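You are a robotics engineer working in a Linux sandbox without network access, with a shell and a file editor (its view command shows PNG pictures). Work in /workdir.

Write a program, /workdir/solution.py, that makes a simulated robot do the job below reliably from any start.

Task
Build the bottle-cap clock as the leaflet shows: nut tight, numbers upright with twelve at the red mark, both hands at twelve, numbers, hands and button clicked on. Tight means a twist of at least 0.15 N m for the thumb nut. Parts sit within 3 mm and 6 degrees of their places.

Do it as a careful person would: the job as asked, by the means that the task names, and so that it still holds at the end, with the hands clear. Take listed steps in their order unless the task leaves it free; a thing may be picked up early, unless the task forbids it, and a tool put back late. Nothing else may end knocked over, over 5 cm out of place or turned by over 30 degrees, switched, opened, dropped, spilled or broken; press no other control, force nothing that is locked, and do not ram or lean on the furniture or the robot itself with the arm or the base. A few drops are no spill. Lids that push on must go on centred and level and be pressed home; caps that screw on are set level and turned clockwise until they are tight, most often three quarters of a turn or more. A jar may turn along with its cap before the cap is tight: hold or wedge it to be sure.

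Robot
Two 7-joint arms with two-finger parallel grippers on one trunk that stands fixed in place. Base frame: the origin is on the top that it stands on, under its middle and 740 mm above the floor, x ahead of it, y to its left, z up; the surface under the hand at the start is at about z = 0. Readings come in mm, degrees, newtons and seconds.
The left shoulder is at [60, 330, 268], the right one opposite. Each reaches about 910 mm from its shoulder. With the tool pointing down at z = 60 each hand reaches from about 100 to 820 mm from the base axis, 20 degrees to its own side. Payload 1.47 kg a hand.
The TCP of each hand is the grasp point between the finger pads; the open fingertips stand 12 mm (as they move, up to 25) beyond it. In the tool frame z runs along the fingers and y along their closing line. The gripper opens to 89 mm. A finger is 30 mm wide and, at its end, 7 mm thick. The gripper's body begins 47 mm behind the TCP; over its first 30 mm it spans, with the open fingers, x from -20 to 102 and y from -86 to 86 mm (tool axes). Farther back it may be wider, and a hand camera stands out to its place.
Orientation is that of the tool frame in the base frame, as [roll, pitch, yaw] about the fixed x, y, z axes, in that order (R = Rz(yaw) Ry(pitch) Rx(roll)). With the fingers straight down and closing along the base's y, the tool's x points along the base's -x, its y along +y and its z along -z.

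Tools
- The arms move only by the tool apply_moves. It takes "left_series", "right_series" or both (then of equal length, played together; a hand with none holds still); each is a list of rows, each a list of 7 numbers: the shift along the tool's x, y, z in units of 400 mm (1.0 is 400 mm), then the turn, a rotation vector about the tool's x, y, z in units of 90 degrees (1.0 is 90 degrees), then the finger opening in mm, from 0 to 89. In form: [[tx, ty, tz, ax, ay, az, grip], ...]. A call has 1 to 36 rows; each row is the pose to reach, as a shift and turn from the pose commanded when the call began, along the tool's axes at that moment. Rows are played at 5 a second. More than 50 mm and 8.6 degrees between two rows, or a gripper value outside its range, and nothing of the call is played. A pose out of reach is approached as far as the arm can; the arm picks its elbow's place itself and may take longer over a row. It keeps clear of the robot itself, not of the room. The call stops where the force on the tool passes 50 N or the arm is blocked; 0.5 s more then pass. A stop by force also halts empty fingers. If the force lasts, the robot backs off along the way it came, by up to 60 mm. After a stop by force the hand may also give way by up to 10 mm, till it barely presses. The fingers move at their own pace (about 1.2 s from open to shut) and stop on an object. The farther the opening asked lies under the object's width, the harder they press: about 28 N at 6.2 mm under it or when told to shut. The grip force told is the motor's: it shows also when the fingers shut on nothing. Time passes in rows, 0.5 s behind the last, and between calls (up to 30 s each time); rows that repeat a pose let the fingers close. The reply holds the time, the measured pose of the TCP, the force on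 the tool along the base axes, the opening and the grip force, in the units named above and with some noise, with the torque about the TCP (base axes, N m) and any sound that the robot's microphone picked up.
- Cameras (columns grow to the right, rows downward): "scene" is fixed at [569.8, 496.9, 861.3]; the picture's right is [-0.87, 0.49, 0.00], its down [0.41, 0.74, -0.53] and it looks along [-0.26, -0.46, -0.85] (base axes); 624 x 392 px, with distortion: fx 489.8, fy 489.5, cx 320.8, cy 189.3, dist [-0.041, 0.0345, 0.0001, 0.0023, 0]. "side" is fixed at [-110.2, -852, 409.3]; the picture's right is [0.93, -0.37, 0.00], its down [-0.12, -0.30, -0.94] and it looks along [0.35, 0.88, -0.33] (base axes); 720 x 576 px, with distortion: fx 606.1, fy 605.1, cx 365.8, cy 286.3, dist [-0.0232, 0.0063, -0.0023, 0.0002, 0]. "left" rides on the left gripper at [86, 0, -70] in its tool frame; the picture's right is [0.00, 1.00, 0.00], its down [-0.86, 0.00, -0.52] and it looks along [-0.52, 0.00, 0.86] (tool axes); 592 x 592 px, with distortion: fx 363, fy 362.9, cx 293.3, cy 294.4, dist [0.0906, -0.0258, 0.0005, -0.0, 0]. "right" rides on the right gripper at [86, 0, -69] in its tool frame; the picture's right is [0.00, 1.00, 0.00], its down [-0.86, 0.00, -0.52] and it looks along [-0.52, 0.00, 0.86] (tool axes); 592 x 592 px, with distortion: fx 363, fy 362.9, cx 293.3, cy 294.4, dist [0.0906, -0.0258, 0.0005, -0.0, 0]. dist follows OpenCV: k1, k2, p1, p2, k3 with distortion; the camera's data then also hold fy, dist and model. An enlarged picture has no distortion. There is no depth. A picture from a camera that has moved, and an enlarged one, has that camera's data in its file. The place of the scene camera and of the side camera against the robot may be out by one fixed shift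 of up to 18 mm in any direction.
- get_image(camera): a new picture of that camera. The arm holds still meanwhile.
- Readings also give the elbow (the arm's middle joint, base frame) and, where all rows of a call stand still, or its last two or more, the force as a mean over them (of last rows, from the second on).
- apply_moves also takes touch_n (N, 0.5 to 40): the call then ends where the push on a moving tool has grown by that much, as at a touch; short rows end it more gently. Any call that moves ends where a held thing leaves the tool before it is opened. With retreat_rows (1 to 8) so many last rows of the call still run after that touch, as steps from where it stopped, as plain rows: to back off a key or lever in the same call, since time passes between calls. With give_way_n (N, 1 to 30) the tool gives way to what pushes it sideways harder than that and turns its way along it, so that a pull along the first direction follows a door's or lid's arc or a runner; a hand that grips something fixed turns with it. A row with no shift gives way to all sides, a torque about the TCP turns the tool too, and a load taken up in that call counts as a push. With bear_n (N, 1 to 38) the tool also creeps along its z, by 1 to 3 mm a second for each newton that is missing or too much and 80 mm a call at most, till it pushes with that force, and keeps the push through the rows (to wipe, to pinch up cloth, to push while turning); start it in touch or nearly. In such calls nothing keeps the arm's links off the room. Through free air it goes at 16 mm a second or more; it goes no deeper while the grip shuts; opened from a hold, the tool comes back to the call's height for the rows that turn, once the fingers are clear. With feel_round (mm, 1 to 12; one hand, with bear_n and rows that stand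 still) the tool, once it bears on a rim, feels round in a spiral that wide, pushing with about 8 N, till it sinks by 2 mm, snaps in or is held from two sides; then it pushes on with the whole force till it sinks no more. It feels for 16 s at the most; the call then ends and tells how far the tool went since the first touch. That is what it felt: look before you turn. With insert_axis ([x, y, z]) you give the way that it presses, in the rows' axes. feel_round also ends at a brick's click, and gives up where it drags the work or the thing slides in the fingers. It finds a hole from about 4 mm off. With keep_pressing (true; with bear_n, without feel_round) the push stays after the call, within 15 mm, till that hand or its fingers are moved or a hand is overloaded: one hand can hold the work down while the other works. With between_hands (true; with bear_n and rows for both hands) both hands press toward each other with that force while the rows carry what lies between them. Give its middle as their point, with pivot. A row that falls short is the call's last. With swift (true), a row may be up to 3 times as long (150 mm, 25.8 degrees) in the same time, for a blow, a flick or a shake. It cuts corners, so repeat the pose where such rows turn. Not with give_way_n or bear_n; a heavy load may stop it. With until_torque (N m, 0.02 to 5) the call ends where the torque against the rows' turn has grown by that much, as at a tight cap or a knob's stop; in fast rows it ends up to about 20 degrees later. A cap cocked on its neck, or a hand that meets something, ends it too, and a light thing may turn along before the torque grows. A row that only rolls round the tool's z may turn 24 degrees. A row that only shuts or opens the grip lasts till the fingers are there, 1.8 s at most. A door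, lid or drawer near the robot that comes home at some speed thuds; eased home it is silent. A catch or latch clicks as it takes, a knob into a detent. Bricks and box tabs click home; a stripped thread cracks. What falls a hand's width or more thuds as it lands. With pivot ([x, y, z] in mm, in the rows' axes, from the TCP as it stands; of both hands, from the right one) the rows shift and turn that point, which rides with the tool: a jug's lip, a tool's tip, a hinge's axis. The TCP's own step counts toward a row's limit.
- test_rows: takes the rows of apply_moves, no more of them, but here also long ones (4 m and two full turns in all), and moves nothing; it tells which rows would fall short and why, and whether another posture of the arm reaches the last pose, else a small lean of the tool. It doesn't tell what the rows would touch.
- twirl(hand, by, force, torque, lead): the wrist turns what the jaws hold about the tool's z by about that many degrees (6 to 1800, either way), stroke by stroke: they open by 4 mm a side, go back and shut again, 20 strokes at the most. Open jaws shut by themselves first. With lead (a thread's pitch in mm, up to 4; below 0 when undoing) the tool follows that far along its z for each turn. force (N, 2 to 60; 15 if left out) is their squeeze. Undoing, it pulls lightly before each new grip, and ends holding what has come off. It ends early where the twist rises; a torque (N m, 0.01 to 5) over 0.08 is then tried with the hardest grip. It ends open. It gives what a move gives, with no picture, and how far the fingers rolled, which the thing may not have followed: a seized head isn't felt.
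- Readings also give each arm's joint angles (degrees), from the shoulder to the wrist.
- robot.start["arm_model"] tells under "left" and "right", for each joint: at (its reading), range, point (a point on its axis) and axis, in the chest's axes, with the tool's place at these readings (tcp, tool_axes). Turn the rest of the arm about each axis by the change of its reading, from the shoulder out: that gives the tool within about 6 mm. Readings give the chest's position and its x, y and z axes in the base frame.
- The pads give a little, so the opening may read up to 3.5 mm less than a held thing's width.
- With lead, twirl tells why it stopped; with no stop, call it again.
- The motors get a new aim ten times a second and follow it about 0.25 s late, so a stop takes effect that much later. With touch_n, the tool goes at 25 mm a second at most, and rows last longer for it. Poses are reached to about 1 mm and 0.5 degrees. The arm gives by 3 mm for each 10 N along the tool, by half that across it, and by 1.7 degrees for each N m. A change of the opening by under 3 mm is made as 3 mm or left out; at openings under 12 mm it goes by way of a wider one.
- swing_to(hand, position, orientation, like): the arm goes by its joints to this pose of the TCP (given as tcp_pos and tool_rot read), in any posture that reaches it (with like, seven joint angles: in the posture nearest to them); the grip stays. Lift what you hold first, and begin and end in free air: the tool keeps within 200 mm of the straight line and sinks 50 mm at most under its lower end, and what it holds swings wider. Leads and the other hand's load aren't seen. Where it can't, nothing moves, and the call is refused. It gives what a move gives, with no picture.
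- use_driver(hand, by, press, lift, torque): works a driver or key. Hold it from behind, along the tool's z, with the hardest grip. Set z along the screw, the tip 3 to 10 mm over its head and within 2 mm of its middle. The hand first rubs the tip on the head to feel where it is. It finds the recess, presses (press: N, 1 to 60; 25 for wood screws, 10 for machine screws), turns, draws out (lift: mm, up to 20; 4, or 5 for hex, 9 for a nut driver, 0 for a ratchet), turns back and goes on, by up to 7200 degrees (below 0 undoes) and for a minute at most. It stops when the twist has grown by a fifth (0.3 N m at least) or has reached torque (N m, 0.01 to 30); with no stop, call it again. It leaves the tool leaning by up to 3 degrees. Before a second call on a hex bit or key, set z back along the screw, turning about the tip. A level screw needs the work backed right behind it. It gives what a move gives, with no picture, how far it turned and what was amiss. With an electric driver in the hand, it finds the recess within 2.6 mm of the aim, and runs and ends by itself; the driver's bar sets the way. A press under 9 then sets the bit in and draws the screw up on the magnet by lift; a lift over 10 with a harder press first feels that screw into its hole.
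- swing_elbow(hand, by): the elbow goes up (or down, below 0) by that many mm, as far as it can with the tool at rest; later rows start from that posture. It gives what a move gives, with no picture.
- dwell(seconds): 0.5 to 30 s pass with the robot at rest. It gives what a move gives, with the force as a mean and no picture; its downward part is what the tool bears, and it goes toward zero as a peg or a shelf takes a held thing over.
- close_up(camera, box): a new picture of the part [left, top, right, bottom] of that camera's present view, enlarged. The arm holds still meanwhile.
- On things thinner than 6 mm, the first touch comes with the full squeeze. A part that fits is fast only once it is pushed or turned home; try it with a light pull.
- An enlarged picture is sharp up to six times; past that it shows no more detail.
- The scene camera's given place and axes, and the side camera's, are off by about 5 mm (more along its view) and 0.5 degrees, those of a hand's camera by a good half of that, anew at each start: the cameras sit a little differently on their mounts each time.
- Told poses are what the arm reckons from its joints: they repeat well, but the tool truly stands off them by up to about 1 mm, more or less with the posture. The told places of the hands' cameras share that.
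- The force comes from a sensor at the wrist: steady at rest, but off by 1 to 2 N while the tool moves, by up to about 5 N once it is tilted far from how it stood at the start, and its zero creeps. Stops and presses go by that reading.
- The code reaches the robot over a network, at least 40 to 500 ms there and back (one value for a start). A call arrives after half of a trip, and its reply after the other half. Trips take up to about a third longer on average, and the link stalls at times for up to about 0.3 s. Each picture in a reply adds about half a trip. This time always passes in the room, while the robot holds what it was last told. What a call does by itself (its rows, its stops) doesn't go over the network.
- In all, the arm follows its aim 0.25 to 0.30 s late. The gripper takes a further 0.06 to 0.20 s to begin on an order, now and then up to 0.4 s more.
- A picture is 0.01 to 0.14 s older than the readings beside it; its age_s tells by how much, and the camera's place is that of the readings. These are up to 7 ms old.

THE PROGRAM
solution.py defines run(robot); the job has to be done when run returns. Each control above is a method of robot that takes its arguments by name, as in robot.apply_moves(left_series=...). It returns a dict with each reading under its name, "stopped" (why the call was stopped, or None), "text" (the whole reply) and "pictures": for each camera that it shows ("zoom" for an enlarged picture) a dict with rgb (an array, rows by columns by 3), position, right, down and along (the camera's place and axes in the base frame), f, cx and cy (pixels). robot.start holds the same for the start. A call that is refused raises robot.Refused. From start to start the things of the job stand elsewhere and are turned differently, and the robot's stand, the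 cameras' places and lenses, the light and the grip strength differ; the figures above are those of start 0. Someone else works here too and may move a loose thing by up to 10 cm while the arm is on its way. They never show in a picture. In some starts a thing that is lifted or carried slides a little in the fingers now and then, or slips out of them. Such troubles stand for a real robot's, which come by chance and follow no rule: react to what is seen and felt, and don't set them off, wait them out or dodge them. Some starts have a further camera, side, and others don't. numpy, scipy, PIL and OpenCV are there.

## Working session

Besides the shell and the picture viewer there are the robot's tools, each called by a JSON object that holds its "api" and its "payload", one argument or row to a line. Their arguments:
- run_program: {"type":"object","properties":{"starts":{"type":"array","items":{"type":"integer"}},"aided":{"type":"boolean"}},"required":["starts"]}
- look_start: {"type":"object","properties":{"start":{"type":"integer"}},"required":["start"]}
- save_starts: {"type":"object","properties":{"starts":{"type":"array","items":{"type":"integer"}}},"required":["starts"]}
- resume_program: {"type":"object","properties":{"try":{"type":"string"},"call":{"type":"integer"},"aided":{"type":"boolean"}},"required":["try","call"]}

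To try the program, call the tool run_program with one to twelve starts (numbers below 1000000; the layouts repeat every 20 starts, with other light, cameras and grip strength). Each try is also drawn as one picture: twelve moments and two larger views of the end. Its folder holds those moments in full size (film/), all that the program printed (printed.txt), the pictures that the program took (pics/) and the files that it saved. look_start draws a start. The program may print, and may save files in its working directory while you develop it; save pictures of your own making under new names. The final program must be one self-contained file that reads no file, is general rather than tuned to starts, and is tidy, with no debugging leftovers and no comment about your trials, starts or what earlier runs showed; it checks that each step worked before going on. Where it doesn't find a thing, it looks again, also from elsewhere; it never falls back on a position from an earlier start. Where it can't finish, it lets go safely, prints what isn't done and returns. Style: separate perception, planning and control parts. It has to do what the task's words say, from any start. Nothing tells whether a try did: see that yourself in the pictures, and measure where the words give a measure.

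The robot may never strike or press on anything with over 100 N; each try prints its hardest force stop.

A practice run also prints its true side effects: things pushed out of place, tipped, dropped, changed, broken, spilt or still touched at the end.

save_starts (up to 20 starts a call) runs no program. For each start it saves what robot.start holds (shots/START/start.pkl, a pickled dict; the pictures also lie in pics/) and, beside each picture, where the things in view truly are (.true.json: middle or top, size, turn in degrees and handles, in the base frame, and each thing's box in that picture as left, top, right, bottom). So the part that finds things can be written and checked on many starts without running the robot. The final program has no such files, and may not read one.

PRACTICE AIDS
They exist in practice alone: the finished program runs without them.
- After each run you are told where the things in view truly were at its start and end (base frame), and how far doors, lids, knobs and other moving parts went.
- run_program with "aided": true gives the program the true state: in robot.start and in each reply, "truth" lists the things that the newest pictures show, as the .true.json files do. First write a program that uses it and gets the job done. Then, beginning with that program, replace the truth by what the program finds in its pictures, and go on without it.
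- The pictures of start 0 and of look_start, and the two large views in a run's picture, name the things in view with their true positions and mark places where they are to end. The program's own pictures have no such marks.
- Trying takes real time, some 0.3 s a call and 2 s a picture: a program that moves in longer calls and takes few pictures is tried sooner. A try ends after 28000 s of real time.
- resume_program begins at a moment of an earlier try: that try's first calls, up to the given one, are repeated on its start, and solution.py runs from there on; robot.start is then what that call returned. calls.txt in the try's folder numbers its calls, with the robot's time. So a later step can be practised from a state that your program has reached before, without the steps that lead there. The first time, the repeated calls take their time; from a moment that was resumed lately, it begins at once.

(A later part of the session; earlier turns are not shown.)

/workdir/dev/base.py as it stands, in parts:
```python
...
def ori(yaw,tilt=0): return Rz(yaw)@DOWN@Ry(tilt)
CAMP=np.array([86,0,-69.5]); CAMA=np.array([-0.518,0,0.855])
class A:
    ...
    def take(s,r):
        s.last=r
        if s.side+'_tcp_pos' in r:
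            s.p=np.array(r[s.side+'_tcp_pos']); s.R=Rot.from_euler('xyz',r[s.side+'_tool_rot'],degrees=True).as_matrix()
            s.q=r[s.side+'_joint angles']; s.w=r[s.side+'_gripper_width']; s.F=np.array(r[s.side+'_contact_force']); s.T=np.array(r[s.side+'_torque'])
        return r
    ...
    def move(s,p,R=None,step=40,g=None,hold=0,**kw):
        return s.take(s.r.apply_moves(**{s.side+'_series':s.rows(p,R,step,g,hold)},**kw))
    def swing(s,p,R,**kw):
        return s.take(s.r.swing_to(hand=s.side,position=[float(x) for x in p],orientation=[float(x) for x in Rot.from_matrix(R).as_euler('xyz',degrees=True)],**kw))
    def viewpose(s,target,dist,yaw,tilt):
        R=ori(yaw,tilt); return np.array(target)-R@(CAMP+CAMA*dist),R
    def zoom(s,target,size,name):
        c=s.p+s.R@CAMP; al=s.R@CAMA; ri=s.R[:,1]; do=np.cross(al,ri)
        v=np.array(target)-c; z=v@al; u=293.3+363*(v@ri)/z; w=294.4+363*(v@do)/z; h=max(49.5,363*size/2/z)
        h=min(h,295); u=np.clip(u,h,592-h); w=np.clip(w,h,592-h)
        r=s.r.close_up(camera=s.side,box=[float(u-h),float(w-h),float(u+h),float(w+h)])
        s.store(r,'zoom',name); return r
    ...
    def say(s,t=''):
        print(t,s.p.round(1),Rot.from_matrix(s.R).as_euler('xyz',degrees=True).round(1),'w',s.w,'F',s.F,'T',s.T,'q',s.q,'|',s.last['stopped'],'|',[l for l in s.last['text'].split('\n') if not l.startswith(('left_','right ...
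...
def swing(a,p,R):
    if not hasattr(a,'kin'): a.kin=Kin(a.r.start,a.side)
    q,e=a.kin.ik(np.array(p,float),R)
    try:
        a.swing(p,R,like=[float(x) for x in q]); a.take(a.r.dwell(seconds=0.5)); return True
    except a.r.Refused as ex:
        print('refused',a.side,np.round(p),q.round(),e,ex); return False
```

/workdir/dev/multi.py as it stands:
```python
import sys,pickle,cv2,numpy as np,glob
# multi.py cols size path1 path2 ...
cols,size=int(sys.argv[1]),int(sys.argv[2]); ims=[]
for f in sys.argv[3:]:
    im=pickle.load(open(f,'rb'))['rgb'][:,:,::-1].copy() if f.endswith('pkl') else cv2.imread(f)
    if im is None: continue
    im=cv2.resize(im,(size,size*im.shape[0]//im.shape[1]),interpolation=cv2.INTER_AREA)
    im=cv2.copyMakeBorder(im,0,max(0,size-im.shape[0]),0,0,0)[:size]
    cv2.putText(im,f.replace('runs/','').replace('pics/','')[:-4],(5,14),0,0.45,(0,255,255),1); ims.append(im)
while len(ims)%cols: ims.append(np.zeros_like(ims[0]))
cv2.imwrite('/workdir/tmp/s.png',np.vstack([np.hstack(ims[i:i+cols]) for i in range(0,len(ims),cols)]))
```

{"api": "run_program", "payload": {
  "starts": [11,12,13,14,15,16,17,18,19],
  "aided": true
}}

```text
start 11: the program ran to its end; ended at 51 s after 21 calls; force stops 0; side effects: none; picture: runs/005_start11/film.png
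truly, at the start (base frame, mm): clock movement middle [64.0, 159.0, 29.0], turned 108.0 degrees; clock face board middle [396.0, 360.0, 42.0], turned -101.0 degrees; steel washer middle [383.0, -95.0, 21.0], turned -74.0 degrees; number cap middle [172.0, -114.0, 26.0], turned -73.0 degrees; number cap middle [177.0, -166.0, 26.0], turned -110.0 degrees; number cap middle [182.0, -218.0, 26.0], turned -80.0 degrees; number cap middle [187.0, -269.0, 26.0], turned -55.0 degrees; number cap middle [224.0, -109.0, 26.0], turned -95.0 degrees; number cap middle [229.0, -161.0, 26.0], turned -67.0 degrees; number cap middle [234.0, -213.0, 26.0], turned -117.0 degrees; number cap middle [239.0, -264.0, 26.0], turned -77.0 degrees; number cap middle [276.0, -104.0, 26.0], turned -100.0 degrees; number cap middle [281.0, -156.0, 26.0], turned -61.0 degrees; number cap middle [286.0, -208.0, 26.0], turned -91.0 degrees; number cap middle [291.0, -259.0, 26.0], turned -50.0 degrees; thumb nut middle [565.0, -155.0, 5.0], turned 79.0 degrees
truly, at the end (base frame, mm): clock movement middle [64.0, 159.0, 29.0], turned 108.0 degrees; clock face board middle [396.0, 360.0, 42.0], turned -101.0 degrees; steel washer middle [383.0, -95.0, 21.0], turned -74.0 degrees; number cap middle [172.0, -114.0, 26.0], turned -73.0 degrees; number cap middle [177.0, -166.0, 26.0], turned -110.0 degrees; number cap middle [182.0, -218.0, 26.0], turned -80.0 degrees; number cap middle [187.0, -269.0, 26.0], turned -55.0 degrees; number cap middle [224.0, -109.0, 26.0], turned -95.0 degrees; number cap middle [229.0, -161.0, 26.0], turned -67.0 degrees; number cap middle [234.0, -213.0, 26.0], turned -117.0 degrees; number cap middle [239.0, -264.0, 26.0], turned -77.0 degrees; number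 cap middle [276.0, -104.0, 26.0], turned -100.0 degrees; number cap middle [281.0, -156.0, 26.0], turned -61.0 degrees; number cap middle [286.0, -208.0, 26.0], turned -91.0 degrees; number cap middle [291.0, -259.0, 26.0], turned -50.0 degrees; thumb nut middle [565.0, -155.0, 5.0], turned 79.0 degrees

start 12: the program ran to its end; ended at 46 s after 21 calls; force stops 0; side effects: none; picture: runs/005_start12/film.png
truly, at the start (base frame, mm): clock movement middle [161.0, 214.0, 29.0], turned -128.0 degrees; clock face board middle [422.0, 209.0, 42.0], turned -95.0 degrees; steel washer middle [454.0, -190.0, 21.0], turned -84.0 degrees; number cap middle [186.0, -156.0, 26.0], turned -81.0 degrees; number cap middle [183.0, -208.0, 26.0], turned -118.0 degrees; number cap middle [180.0, -260.0, 26.0], turned -88.0 degrees; number cap middle [177.0, -312.0, 26.0], turned -63.0 degrees; number cap middle [238.0, -159.0, 26.0], turned -103.0 degrees; number cap middle [235.0, -211.0, 26.0], turned -75.0 degrees; number cap middle [232.0, -263.0, 26.0], turned -125.0 degrees; number cap middle [229.0, -315.0, 26.0], turned -85.0 degrees; number cap middle [290.0, -162.0, 26.0], turned -108.0 degrees; number cap middle [287.0, -214.0, 26.0], turned -69.0 degrees; number cap middle [284.0, -266.0, 26.0], turned -99.0 degrees; number cap middle [281.0, -318.0, 26.0], turned -58.0 degrees; thumb nut middle [522.0, -243.0, 15.0], turned -103.0 degrees
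truly, at the end (base frame, mm): clock movement middle [161.0, 214.0, 29.0], turned -128.0 degrees; clock face board middle [422.0, 209.0, 42.0], turned -95.0 degrees; steel washer middle [454.0, -190.0, 21.0], turned -84.0 degrees; number cap middle [186.0, -156.0, 26.0], turned -81.0 degrees; number cap middle [183.0, -208.0, 26.0], turned -118.0 degrees; number cap middle [180.0, -260.0, 26.0], turned -88.0 degrees; number cap middle [177.0, -312.0, 26.0], turned -63.0 degrees; number cap middle [238.0, -159.0, 26.0], turned -103.0 degrees; number cap middle [235.0, -211.0, 26.0], turned -75.0 degrees; number cap middle [232.0, -263.0, 26.0], turned -125.0 degrees; number cap middle [229.0, -315.0, 26.0], turned -85.0 degrees; number cap middle [290.0, -162.0, 26.0], turned -108.0 degrees; number cap middle [287.0, -214.0, 26.0], turned -69.0 degrees; number cap middle [284.0, -266.0, 26.0], turned -99.0 degrees; number cap middle [281.0, -318.0, 26.0], turned -58.0 degrees; thumb nut middle [522.0, -243.0, 15.0], turned -103.0 degrees

start 13: the program ran to its end; ended at 52 s after 21 calls; force stops 0; side effects: none; picture: runs/005_start13/film.png
truly, at the start (base frame, mm): clock movement middle [89.0, 149.0, 29.0], turned 80.0 degrees; clock face board middle [399.0, 457.0, 42.0], turned -115.0 degrees; steel washer middle [424.0, -117.0, 21.0], turned -86.0 degrees; number cap middle [223.0, -78.0, 26.0], turned -77.0 degrees; number cap middle [225.0, -130.0, 26.0], turned -114.0 degrees; number cap middle [226.0, -182.0, 26.0], turned -84.0 degrees; number cap middle [227.0, -234.0, 26.0], turned -59.0 degrees; number cap middle [275.0, -76.0, 26.0], turned -99.0 degrees; number cap middle [277.0, -128.0, 26.0], turned -71.0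 degrees; number cap middle [278.0, -180.0, 26.0], turned -121.0 degrees; number cap middle [279.0, -232.0, 26.0], turned -81.0 degrees; number cap middle [327.0, -75.0, 26.0], turned -104.0 degrees; number cap middle [329.0, -127.0, 26.0], turned -65.0 degrees; number cap middle [330.0, -179.0, 26.0], turned -95.0 degrees; number cap middle [331.0, -231.0, 26.0], turned -54.0 degrees; thumb nut middle [540.0, -151.0, 5.0], turned 4.0 degrees
truly, at the end (base frame, mm): clock movement middle [89.0, 149.0, 29.0], turned 80.0 degrees; clock face board middle [399.0, 457.0, 42.0], turned -115.0 degrees; steel washer middle [424.0, -117.0, 21.0], turned -86.0 degrees; number cap middle [223.0, -78.0, 26.0], turned -77.0 degrees; number cap middle [225.0, -130.0, 26.0], turned -114.0 degrees; number cap middle [226.0, -182.0, 26.0], turned -84.0 degrees; number cap middle [227.0, -234.0, 26.0], turned -59.0 degrees; number cap middle [275.0, -76.0, 26.0], turned -99.0 degrees; number cap middle [277.0, -128.0, 26.0], turned -71.0 degrees; number cap middle [278.0, -180.0, 26.0], turned -121.0 degrees; number cap middle [279.0, -232.0, 26.0], turned -81.0 degrees; number cap middle [327.0, -75.0, 26.0], turned -104.0 degrees; number cap middle [329.0, -127.0, 26.0], turned -65.0 degrees; number cap middle [330.0, -179.0, 26.0], turned -95.0 degrees; number cap middle [331.0, -231.0, 26.0], turned -54.0 degrees; thumb nut middle [540.0, -151.0, 5.0], turned 4.0 degrees

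start 14: the program ran to its end; ended at 52 s after 21 calls; force stops 0; side effects: none; picture: runs/005_start14/film.png
truly, at the start (base frame, mm): clock movement middle [175.0, 318.0, 29.0], turned -119.0 degrees; clock face board middle [433.0, 293.0, 42.0], turned -74.0 degrees; steel washer middle [457.0, -120.0, 21.0], turned -88.0 degrees; number cap middle [252.0, -161.0, 26.0], turned -102.0 degrees; number cap middle [231.0, -208.0, 26.0], turned -139.0 degrees; number cap middle [210.0, -256.0, 26.0], turned -109.0 degrees; number cap middle [189.0, -304.0, 26.0], turned -84.0 degrees; number cap middle [300.0, -182.0, 26.0], turned -124.0 degrees; number cap middle [278.0, -230.0, 26.0], turned -96.0 degrees; number cap middle [257.0, -277.0, 26.0], turned -146.0 degrees; number cap middle [236.0, -325.0, 26.0], turned -106.0 degrees; number cap middle [347.0, -203.0, 26.0], turned -129.0 degrees; number cap middle [326.0, -251.0, 26.0], turned -90.0 degrees; number cap middle [305.0, -298.0, 26.0], turned -120.0 degrees; number cap middle [284.0, -346.0, 26.0], turned -79.0 degrees; thumb nut middle [496.0, -136.0, 15.0], turned 167.0 degrees
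truly, at the end (base frame, mm): clock movement middle [175.0, 318.0, 29.0], turned -119.0 degrees; clock face board middle [433.0, 293.0, 42.0], turned -74.0 degrees; steel washer middle [457.0, -120.0, 21.0], turned -88.0 degrees; number cap middle [252.0, -161.0, 26.0], turned -102.0 degrees; number cap middle [231.0, -208.0, 26.0], turned -139.0 degrees; number cap middle [210.0, -256.0, 26.0], turned -109.0 degrees; number cap middle [189.0, -304.0, 26.0], turned -84.0 degrees; number cap middle [300.0, -182.0, 26.0], turned -124.0 degrees; number cap middle [278.0, -230.0, 26.0], turned -96.0 degrees; number cap middle [257.0, -277.0, 26.0], turned -146.0 degrees; number cap middle [236.0, -325.0, 26.0], turned -106.0 degrees; number cap middle [347.0, -203.0, 26.0], turned -129.0 degrees; number cap middle [326.0, -251.0, 26.0], turned -90.0 degrees; number cap middle [305.0, -298.0, 26.0], turned -120.0 degrees; number cap middle [284.0, -346.0, 26.0], turned -79.0 degrees; thumb nut middle [496.0, -136.0, 15.0], turned 167.0 degrees

start 15: the program ran to its end; ended at 52 s after 21 calls; force stops 0; side effects: none; picture: runs/005_start15/film.png
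truly, at the start (base frame, mm): clock movement middle [120.0, 121.0, 29.0], turned 80.0 degrees; clock face board middle [314.0, 336.0, 42.0], turned -129.0 degrees; steel washer middle [429.0, -83.0, 21.0], turned -87.0 degrees; number cap middle [219.0, -71.0, 26.0], turned -87.0 degrees; number cap middle [211.0, -122.0, 26.0], turned -124.0 degrees; number cap middle [202.0, -173.0, 26.0], turned -94.0 degrees; number cap middle [194.0, -225.0, 26.0], turned -69.0 degrees; number cap middle [271.0, -79.0, 26.0], turned -109.0 degrees; number cap middle [262.0, -131.0, 26.0], turned -81.0 degrees; number cap middle [254.0, -182.0, 26.0], turned -131.0 degrees; number cap middle [245.0, -233.0, 26.0], turned -91.0 degrees; number cap middle [322.0, -88.0, 26.0], turned -114.0 degrees; number cap middle [313.0, -139.0, 26.0], turned -75.0 degrees; number cap middle [305.0, -191.0, 26.0], turned -105.0 degrees; number cap middle [296.0, -242.0, 26.0], turned -64.0 degrees; thumb nut middle [503.0, -163.0, 15.0], turned -44.0 degrees
truly, at the end (base frame, mm): clock movement middle [120.0, 121.0, 29.0], turned 80.0 degrees; clock face board middle [314.0, 336.0, 42.0], turned -129.0 degrees; steel washer middle [429.0, -83.0, 21.0], turned -87.0 degrees; number cap middle [219.0, -71.0, 26.0], turned -87.0 degrees; number cap middle [211.0, -122.0, 26.0], turned -124.0 degrees; number cap middle [202.0, -173.0, 26.0], turned -94.0 degrees; number cap middle [194.0, -225.0, 26.0], turned -69.0 degrees; number cap middle [271.0, -79.0, 26.0], turned -109.0 degrees; number cap middle [262.0, -131.0, 26.0], turned -81.0 degrees; number cap middle [254.0, -182.0, 26.0], turned -131.0 degrees; number cap middle [245.0, -233.0, 26.0], turned -91.0 degrees; number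 cap middle [322.0, -88.0, 26.0], turned -114.0 degrees; number cap middle [313.0, -139.0, 26.0], turned -75.0 degrees; number cap middle [305.0, -191.0, 26.0], turned -105.0 degrees; number cap middle [296.0, -242.0, 26.0], turned -64.0 degrees; thumb nut middle [503.0, -163.0, 15.0], turned -44.0 degrees

start 16: the program ran to its end; ended at 52 s after 21 calls; force stops 0; side effects: none; picture: runs/005_start16/film.png
truly, at the start (base frame, mm): clock movement middle [61.0, 224.0, 29.0], turned -62.0 degrees; clock face board middle [430.0, 442.0, 42.0], turned -71.0 degrees; steel washer middle [444.0, -82.0, 21.0], turned -90.0 degrees; number cap middle [237.0, -83.0, 26.0], turned -97.0 degrees; number cap middle [220.0, -132.0, 26.0], turned -134.0 degrees; number cap middle [203.0, -182.0, 26.0], turned -104.0 degrees; number cap middle [186.0, -231.0, 26.0], turned -79.0 degrees; number cap middle [286.0, -100.0, 26.0], turned -119.0 degrees; number cap middle [269.0, -149.0, 26.0], turned -91.0 degrees; number cap middle [252.0, -198.0, 26.0], turned -141.0 degrees; number cap middle [235.0, -248.0, 26.0], turned -101.0 degrees; number cap middle [335.0, -117.0, 26.0], turned -124.0 degrees; number cap middle [318.0, -166.0, 26.0], turned -85.0 degrees; number cap middle [301.0, -215.0, 26.0], turned -115.0 degrees; number cap middle [284.0, -265.0, 26.0], turned -74.0 degrees; thumb nut middle [575.0, -153.0, 5.0], turned 10.0 degrees
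truly, at the end (base frame, mm): clock movement middle [61.0, 224.0, 29.0], turned -62.0 degrees; clock face board middle [430.0, 442.0, 42.0], turned -71.0 degrees; steel washer middle [444.0, -82.0, 21.0], turned -90.0 degrees; number cap middle [237.0, -83.0, 26.0], turned -97.0 degrees; number cap middle [220.0, -132.0, 26.0], turned -134.0 degrees; number cap middle [203.0, -182.0, 26.0], turned -104.0 degrees; number cap middle [186.0, -231.0, 26.0], turned -79.0 degrees; number cap middle [286.0, -100.0, 26.0], turned -119.0 degrees; number cap middle [269.0, -149.0, 26.0], turned -91.0 degrees; number cap middle [252.0, -198.0, 26.0], turned -141.0 degrees; number cap middle [235.0, -248.0, 26.0], turned -101.0 degrees; number cap middle [335.0, -117.0, 26.0], turned -124.0 degrees; number cap middle [318.0, -166.0, 26.0], turned -85.0 degrees; number cap middle [301.0, -215.0, 26.0], turned -115.0 degrees; number cap middle [284.0, -265.0, 26.0], turned -74.0 degrees; thumb nut middle [575.0, -153.0, 5.0], turned 10.0 degrees

start 17: the program ran to its end; ended at 50 s after 21 calls; force stops 0; side effects: none; picture: runs/005_start17/film.png
truly, at the start (base frame, mm): clock movement middle [84.0, 169.0, 29.0], turned -20.0 degrees; clock face board middle [391.0, 311.0, 42.0], turned -83.0 degrees; steel washer middle [429.0, -113.0, 21.0], turned -96.0 degrees; number cap middle [154.0, -47.0, 26.0], turned -86.0 degrees; number cap middle [147.0, -98.0, 26.0], turned -123.0 degrees; number cap middle [140.0, -150.0, 26.0], turned -93.0 degrees; number cap middle [133.0, -201.0, 26.0], turned -68.0 degrees; number cap middle [206.0, -54.0, 26.0], turned -108.0 degrees; number cap middle [198.0, -106.0, 26.0], turned -80.0 degrees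; number cap middle [191.0, -157.0, 26.0], turned -130.0 degrees; number cap middle [184.0, -209.0, 26.0], turned -90.0 degrees; number cap middle [257.0, -61.0, 26.0], turned -113.0 degrees; number cap middle [250.0, -113.0, 26.0], turned -74.0 degrees; number cap middle [243.0, -164.0, 26.0], turned -104.0 degrees; number cap middle [236.0, -216.0, 26.0], turned -63.0 degrees; thumb nut middle [495.0, -200.0, 11.0], turned -115.0 degrees
truly, at the end (base frame, mm): clock movement middle [84.0, 169.0, 29.0], turned -20.0 degrees; clock face board middle [391.0, 311.0, 42.0], turned -83.0 degrees; steel washer middle [429.0, -113.0, 21.0], turned -96.0 degrees; number cap middle [154.0, -47.0, 26.0], turned -86.0 degrees; number cap middle [147.0, -98.0, 26.0], turned -123.0 degrees; number cap middle [140.0, -150.0, 26.0], turned -93.0 degrees; number cap middle [133.0, -201.0, 26.0], turned -68.0 degrees; number cap middle [206.0, -54.0, 26.0], turned -108.0 degrees; number cap middle [198.0, -106.0, 26.0], turned -80.0 degrees; number cap middle [191.0, -157.0, 26.0], turned -130.0 degrees; number cap middle [184.0, -209.0, 26.0], turned -90.0 degrees; number cap middle [257.0, -61.0, 26.0], turned -113.0 degrees; number cap middle [250.0, -113.0, 26.0], turned -74.0 degrees; number cap middle [243.0, -164.0, 26.0], turned -104.0 degrees; number cap middle [236.0, -216.0, 26.0], turned -63.0 degrees; thumb nut middle [495.0, -200.0, 11.0], turned -115.0 degrees

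start 18: the program ran to its end; ended at 45 s after 21 calls; force stops 0; side effects: none; picture: runs/005_start18/film.png
truly, at the start (base frame, mm): clock movement middle [122.0, 27.0, 29.0], turned -28.0 degrees; clock face board middle [413.0, 239.0, 42.0], turned -109.0 degrees; steel washer middle [446.0, -190.0, 21.0], turned -90.0 degrees; number cap middle [231.0, -220.0, 26.0], turned -89.0 degrees; number cap middle [221.0, -271.0, 26.0], turned -126.0 degrees; number cap middle [212.0, -322.0, 26.0], turned -96.0 degrees; number cap middle [202.0, -373.0, 26.0], turned -71.0 degrees; number cap middle [282.0, -229.0, 26.0], turned -111.0 degrees; number cap middle [273.0, -280.0, 26.0], turned -83.0 degrees; number cap middle [263.0, -331.0, 26.0], turned -133.0 degrees; number cap middle [254.0, -383.0, 26.0], turned -93.0 degrees; number cap middle [333.0, -239.0, 26.0], turned -116.0 degrees; number cap middle [324.0, -290.0, 26.0], turned -77.0 degrees; number cap middle [314.0, -341.0, 26.0], turned -107.0 degrees; number cap middle [305.0, -392.0, 26.0], turned -66.0 degrees; thumb nut middle [492.0, -255.0, 15.0], turned -33.0 degrees
truly, at the end (base frame, mm): clock movement middle [122.0, 27.0, 29.0], turned -28.0 degrees; clock face board middle [413.0, 239.0, 42.0], turned -109.0 degrees; steel washer middle [446.0, -190.0, 21.0], turned -90.0 degrees; number cap middle [231.0, -220.0, 26.0], turned -89.0 degrees; number cap middle [221.0, -271.0, 26.0], turned -126.0 degrees; number cap middle [212.0, -322.0, 26.0], turned -96.0 degrees; number cap middle [202.0, -373.0, 26.0], turned -71.0 degrees; number cap middle [282.0, -229.0, 26.0], turned -111.0 degrees; number cap middle [273.0, -280.0, 26.0], turned -83.0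 degrees; number cap middle [263.0, -331.0, 26.0], turned -133.0 degrees; number cap middle [254.0, -383.0, 26.0], turned -93.0 degrees; number cap middle [333.0, -239.0, 26.0], turned -116.0 degrees; number cap middle [324.0, -290.0, 26.0], turned -77.0 degrees; number cap middle [314.0, -341.0, 26.0], turned -107.0 degrees; number cap middle [305.0, -392.0, 26.0], turned -66.0 degrees; thumb nut middle [492.0, -255.0, 15.0], turned -33.0 degrees

start 19: the program ran to its end; ended at 38 s after 21 calls; force stops 0; side effects: none; picture: runs/005_start19/film.png
truly, at the start (base frame, mm): clock movement middle [76.0, 137.0, 29.0], turned -49.0 degrees; clock face board middle [371.0, 254.0, 42.0], turned -78.0 degrees; steel washer middle [445.0, -290.0, 21.0], turned -90.0 degrees; number cap middle [193.0, -360.0, 26.0], turned -48.0 degrees; number cap middle [219.0, -405.0, 26.0], turned -85.0 degrees; number cap middle [245.0, -450.0, 26.0], turned -55.0 degrees; number cap middle [272.0, -495.0, 26.0], turned -30.0 degrees; number cap middle [238.0, -334.0, 26.0], turned -70.0 degrees; number cap middle [264.0, -379.0, 26.0], turned -42.0 degrees; number cap middle [290.0, -424.0, 26.0], turned -92.0 degrees; number cap middle [316.0, -469.0, 26.0], turned -52.0 degrees; number cap middle [283.0, -308.0, 26.0], turned -75.0 degrees; number cap middle [309.0, -353.0, 26.0], turned -36.0 degrees; number cap middle [335.0, -398.0, 26.0], turned -66.0 degrees; number cap middle [361.0, -443.0, 26.0], turned -25.0 degrees; thumb nut middle [559.0, -312.0, 5.0], turned -77.0 degrees
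truly, at the end (base frame, mm): clock movement middle [76.0, 137.0, 29.0], turned -49.0 degrees; clock face board middle [371.0, 254.0, 42.0], turned -78.0 degrees; steel washer middle [445.0, -290.0, 21.0], turned -90.0 degrees; number cap middle [193.0, -360.0, 26.0], turned -48.0 degrees; number cap middle [219.0, -405.0, 26.0], turned -85.0 degrees; number cap middle [245.0, -450.0, 26.0], turned -55.0 degrees; number cap middle [272.0, -495.0, 26.0], turned -30.0 degrees; number cap middle [238.0, -334.0, 26.0], turned -70.0 degrees; number cap middle [264.0, -379.0, 26.0], turned -42.0 degrees; number cap middle [290.0, -424.0, 26.0], turned -92.0 degrees; number cap middle [316.0, -469.0, 26.0], turned -52.0 degrees; number cap middle [283.0, -308.0, 26.0], turned -75.0 degrees; number cap middle [309.0, -353.0, 26.0], turned -36.0 degrees; number cap middle [335.0, -398.0, 26.0], turned -66.0 degrees; number cap middle [361.0, -443.0, 26.0], turned -25.0 degrees; thumb nut middle [559.0, -312.0, 5.0], turned -77.0 degrees
```

```bash
cd /workdir; python3 dev/multi.py 3 560 runs/005_start{11,12,13,14,15,16,17,18,19}/x_strip0.pkl
```

```text
(no output)
```

View /workdir/tmp/s.png

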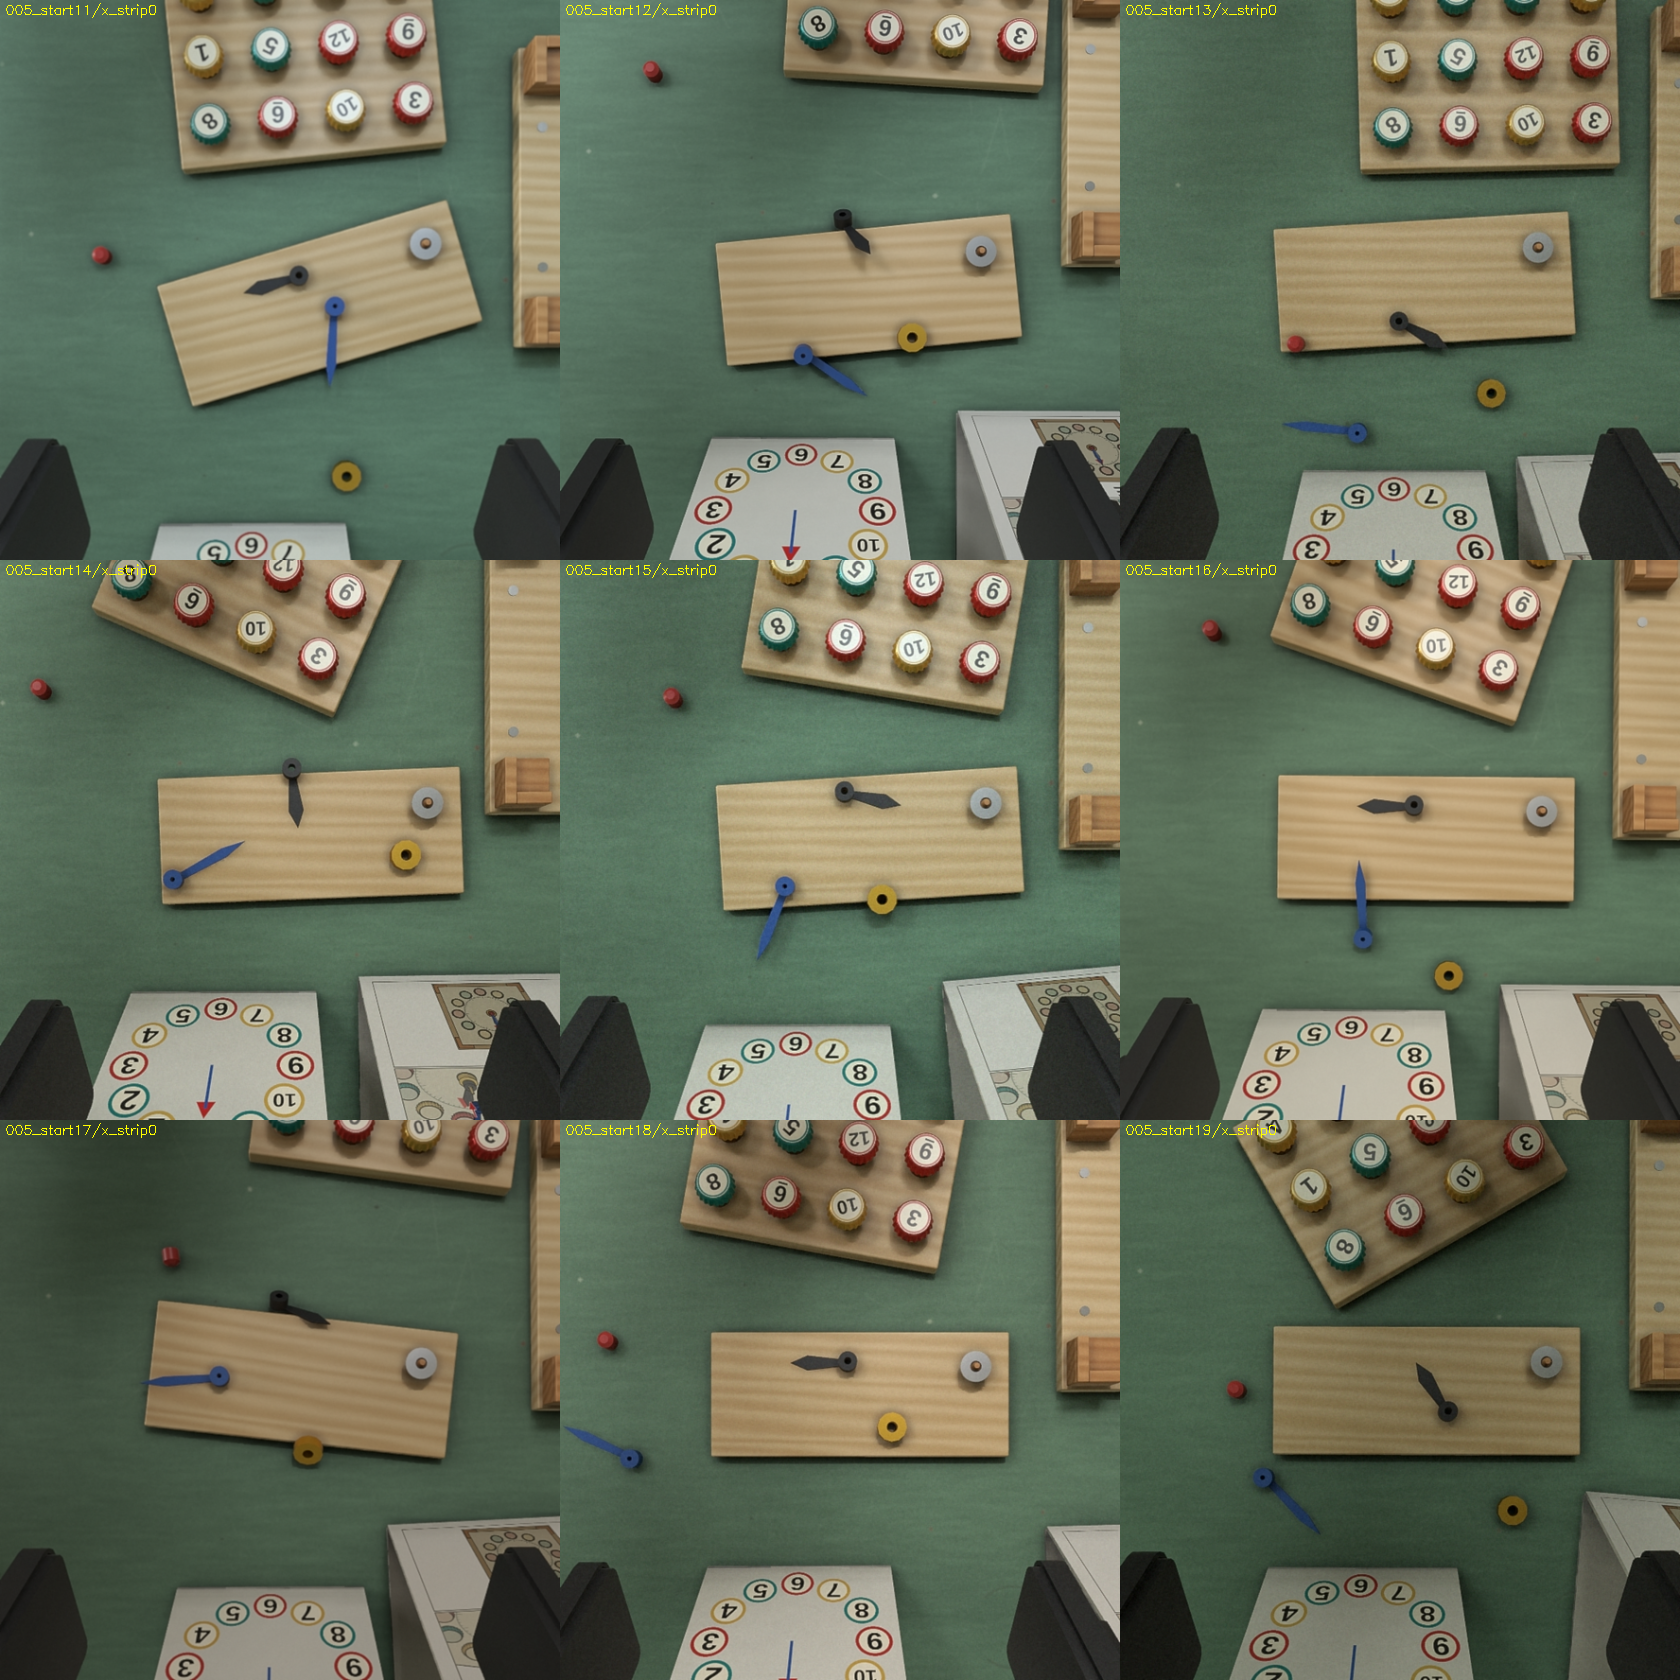

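```bash
cd /workdir
cat > dev/e3.py <<'EOF'
import time
def run(robot):
    L=A(robot,'left'); R=A(robot,'right')
    swing(L,[330,330,400],ori(120))
    swing(R,[300,-480,120],ori(-60))
    r=R.move([300,-480,60],g=88); print('pics',list(r['pictures'])); print(r['text'][-200:]); R.say('a')
    for g in (88,56,32,14,0):
        R.move([300,-480,34],g=g,hold=6); 
        R.move([300,-480,5],step=1.0,touch_n=2); R.say(f'touch{g}')
        R.take(robot.dwell(seconds=1)); print('   ',R.p,R.F)
    R.move([300,-480,60],g=30)
    for d in (0.2,0.2,0.5,-0.3,-0.3,2,-2):
        p=R.p.copy(); R.move(p+[d,d,0]); a=R.p-p; R.take(robot.dwell(seconds=0.5)); print(d,a.round(2),(R.p-p).round(2))
    swing(R,[350,-150,300],ori(0))
    def lookat(eye,t):
        al=np.array(t,float)-eye; al/=np.linalg.norm(al); ri=np.cross(al,[0,0,1.]); ri/=np.linalg.norm(ri); do=np.cross(al,ri)
        C=np.c_[ri,do,al]; M=np.c_[[0,1,0],np.cross(CAMA,[0,1,0]),CAMA]; Q=C@M.T
        Q=Q@Rot.from_rotvec(CAMA*math.pi).as_matrix() if False else Q
        return np.array(eye)-Q@CAMP,Q
    p,Q=L.viewpose([350,-150,300],330,90,-45); print(swing(L,p,Q))
    for i,(yaw,g) in enumerate([(0,30),(90,30),(90,88),(90,0),(45,88)]):
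        R.move([350,-150,300],ori(yaw),g=g,hold=6); L.zoom([350,-150,380],330,f'gr{i}'); L.zoom([350,-150,305],90,f'gt{i}')
        pickle.dump((R.p,R.R,R.w),open(f'x_pose{i}.pk','wb'))
    r=robot.close_up(camera='right',box=[0,0,592,592]); print(r['text'],{k:v for k,v in r['pictures']['zoom'].items() if k!='rgb'},list(r))
EOF
cat dev/base.py dev/e3.py > solution.py
```

```text
(no output)
```

{"api": "run_program", "payload": {
  "starts": [0]
}}

```text
start 0: the program ran to its end; ended at 92 s after 55 calls; force stops 0; side effects: none; picture: runs/006_start0/film.png
truly, at the start (base frame, mm): clock movement middle [99.0, 153.0, 29.0], turned -100.0 degrees; clock face board middle [394.0, 296.0, 42.0], turned -98.0 degrees; steel washer middle [445.0, -140.0, 21.0], turned -90.0 degrees; number cap middle [184.0, -187.0, 26.0], turned -58.0 degrees; number cap middle [202.0, -236.0, 26.0], turned -95.0 degrees; number cap middle [220.0, -285.0, 26.0], turned -65.0 degrees; number cap middle [239.0, -334.0, 26.0], turned -40.0 degrees; number cap middle [233.0, -169.0, 26.0], turned -80.0 degrees; number cap middle [251.0, -218.0, 26.0], turned -52.0 degrees; number cap middle [269.0, -267.0, 26.0], turned -102.0 degrees; number cap middle [287.0, -316.0, 26.0], turned -62.0 degrees; number cap middle [281.0, -151.0, 26.0], turned -85.0 degrees; number cap middle [300.0, -200.0, 26.0], turned -46.0 degrees; number cap middle [318.0, -249.0, 26.0], turned -76.0 degrees; number cap middle [336.0, -297.0, 26.0], turned -35.0 degrees; thumb nut middle [525.0, -51.0, 5.0], turned -140.0 degrees
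truly, at the end (base frame, mm): clock movement middle [99.0, 153.0, 29.0], turned -100.0 degrees; clock face board middle [394.0, 296.0, 42.0], turned -98.0 degrees; steel washer middle [445.0, -140.0, 21.0], turned -90.0 degrees; number cap middle [184.0, -187.0, 26.0], turned -58.0 degrees; number cap middle [202.0, -236.0, 26.0], turned -95.0 degrees; number cap middle [220.0, -285.0, 26.0], turned -65.0 degrees; number cap middle [239.0, -334.0, 26.0], turned -40.0 degrees; number cap middle [233.0, -169.0, 26.0], turned -80.0 degrees; number cap middle [251.0, -218.0, 26.0], turned -52.0 degrees; number cap middle [269.0, -267.0, 26.0], turned -102.0 degrees; number cap middle [287.0, -316.0, 26.0], turned -62.0 degrees; number cap middle [281.0, -151.0, 26.0], turned -85.0 degrees; number cap middle [300.0, -200.0, 26.0], turned -46.0 degrees; number cap middle [318.0, -249.0, 26.0], turned -76.0 degrees; number cap middle [336.0, -297.0, 26.0], turned -35.0 degrees; thumb nut middle [525.0, -51.0, 5.0], turned -140.0 degrees
changed by as much as was asked; the commanded pose now lies on the row's line, as far along as the tool got"]
    [ 300.3 -480.2   21.9] [ 0.7 -0.4  1.4]
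touch32 [ 299.8 -479.8   25. ] [180.   0. -60.] w 32.0 F [0.  0.  0.1] T [ 0.01  0.   -0.01] q [-32.3, -7.4, 0.3, 166.9, 0.1, 20.6, 27.9] | stopped in row 11 (right hand): the force on the tool changed by as much as was asked; the commanded pose now lies on the row's line, as far along as the tool got | ["right joints allow a turn about the tool's z of: [150.0, -210.0]", "stopped in row 11 (right hand): the force on the tool changed by as much as was asked; the commanded pose now lies on the row's line, as far along as the tool got"]
    [ 299.9 -479.9   25.1] [0.4 0.3 0.1]
touch14 [ 300.  -479.9   25.4] [180.   0. -60.] w 14.1 F [0.2 0.  0.6] T [0.   0.01 0.01] q [-32.2, -7.5, 0.3, 166.9, 0.0, 20.7, 28.0] | stopped in row 11 (right hand): the force on the tool changed by as much as was asked; the commanded pose now lies on the row's line, as far along as the tool got | ["right joints allow a turn about the tool's z of: [150.0, -210.0]", "stopped in row 11 (right hand): the force on the tool changed by as much as was asked; the commanded pose now lies on the row's line, as far along as the tool got"]
    [ 300.  -479.8   25.4] [ 0.2 -0.1  0.5]
touch0 [ 300.1 -479.8   24.2] [180.   0. -60.] w 0.0 F [0.1 0.  0.7] T [0.02 0.05 0.  ] q [-32.2, -7.2, 0.2, 166.9, 0.0, 20.4, 28.0] | stopped in row 12 (right hand): the force on the tool changed by as much as was asked; the commanded pose now lies on the row's line, as far along as the tool got | ["right joints allow a turn about the tool's z of: [150.0, -210.0]", "stopped in row 12 (right hand): the force on the tool changed by as much as was asked; the commanded pose now lies on the row's line, as far along as the tool got"]
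    [ 300.2 -479.8   24.2] [0.  0.1 0.7]
0.2 [-0.1  0.1 -0.1] [-0.1  0.1 -0.1]
0.2 [0. 0. 0.] [ 0.  -0.1  0. ]
0.5 [0.7 0.8 0.1] [0.7 0.7 0.1]
-0.3 [0. 0. 0.] [0. 0. 0.]
-0.3 [-0.4 -0.8  0. ] [-0.4 -0.8  0. ]
2 [2.6 2.4 0.1] [2.5 2.3 0.1]
-2 [-2.8 -2.1 -0.1] [-2.7 -2.1 -0.1]
True
1.05 times; it has an f, cx and cy of its own {'position': array([411.9, -89.2, 369.4]), 'right': array([ 7.091e-01, -7.051e-01, -5.000e-04]), 'down': array([-0.6032, -0.607 ,  0.5175]), 'along': array([-0.3652, -0.3667, -0.8557]), 'f': 379.4, 'cx': 293.3, 'cy': 294.7, 'age_s': 0.036} ['stopped', 'text', '1.05 times; it has an f, cx and cy of its own', 'pictures']
```

```bash
cd /workdir; d=$(ls -d runs/* | tail -1); head -c 1500 $d/printed.txt; python3 dev/multi.py 4 440 $d/x_gr{0,1,2,4}.pkl $d/x_gt{0,1,3,4}.pkl
```

```text
pics []
]
right_elbow: [34.1, -312.8, 563.9]
right joints allow a turn about the tool's z of: [190.0, -250.0]
chest position: [-0.1, 0.1, 268.0]
chest axes: [[1.0, 0.0, 0.0], [0.0, 1.0, 0.0], [0.0, 0.0, 1.0]]
a [ 299.7 -479.9   59.7] [180.    0.3 -60. ] w 88.8 F [-0.1  0.1  0.1] T [-0.01 -0.01  0.  ] q [-32.5, -16.2, 0.5, 166.0, 0.7, 30.5, 27.4] | None | ["right joints allow a turn about the tool's z of: [190.0, -250.0]"]
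touch88 [ 300.6 -480.8   14.5] [180.   0. -60.] w 83.5 F [ 0.5 -0.4  0.6] T [0.02 0.06 0.01] q [-32.5, -4.3, 0.5, 166.7, 0.1, 17.6, 27.9] | stopped in row 24 (right hand): the force on the tool changed by as much as was asked; the commanded pose now lies on the row's line, as far along as the tool got | ["right joints allow a turn about the tool's z of: [150.0, -210.0]", "stopped in row 24 (right hand): the force on the tool changed by as much as was asked; the commanded pose now lies on the row's line, as far along as the tool got"]
    [ 299.9 -480.5   12.2] [ 0.5  0.1 -0.1]
touch56 [ 300.3 -480.3   21.9] [180.   0. -60.] w 56.0 F [ 0.2 -0.1  1.2] T [-0.02  0.02 -0.01] q [-32.4, -6.5, 0.4, 166.8, 0.2, 19.8, 27.9] | stopped in row 14 (right hand): the force on the tool changed by as much as was asked; the commanded pose now lies on the row's line, as far along as the tool got | ["right joints allow a turn about the tool's z of: [150.0, -210.0]", "stopped in row 14 (right hand): the force on the tool changed by as much as was asked; the commanded pose now li
```

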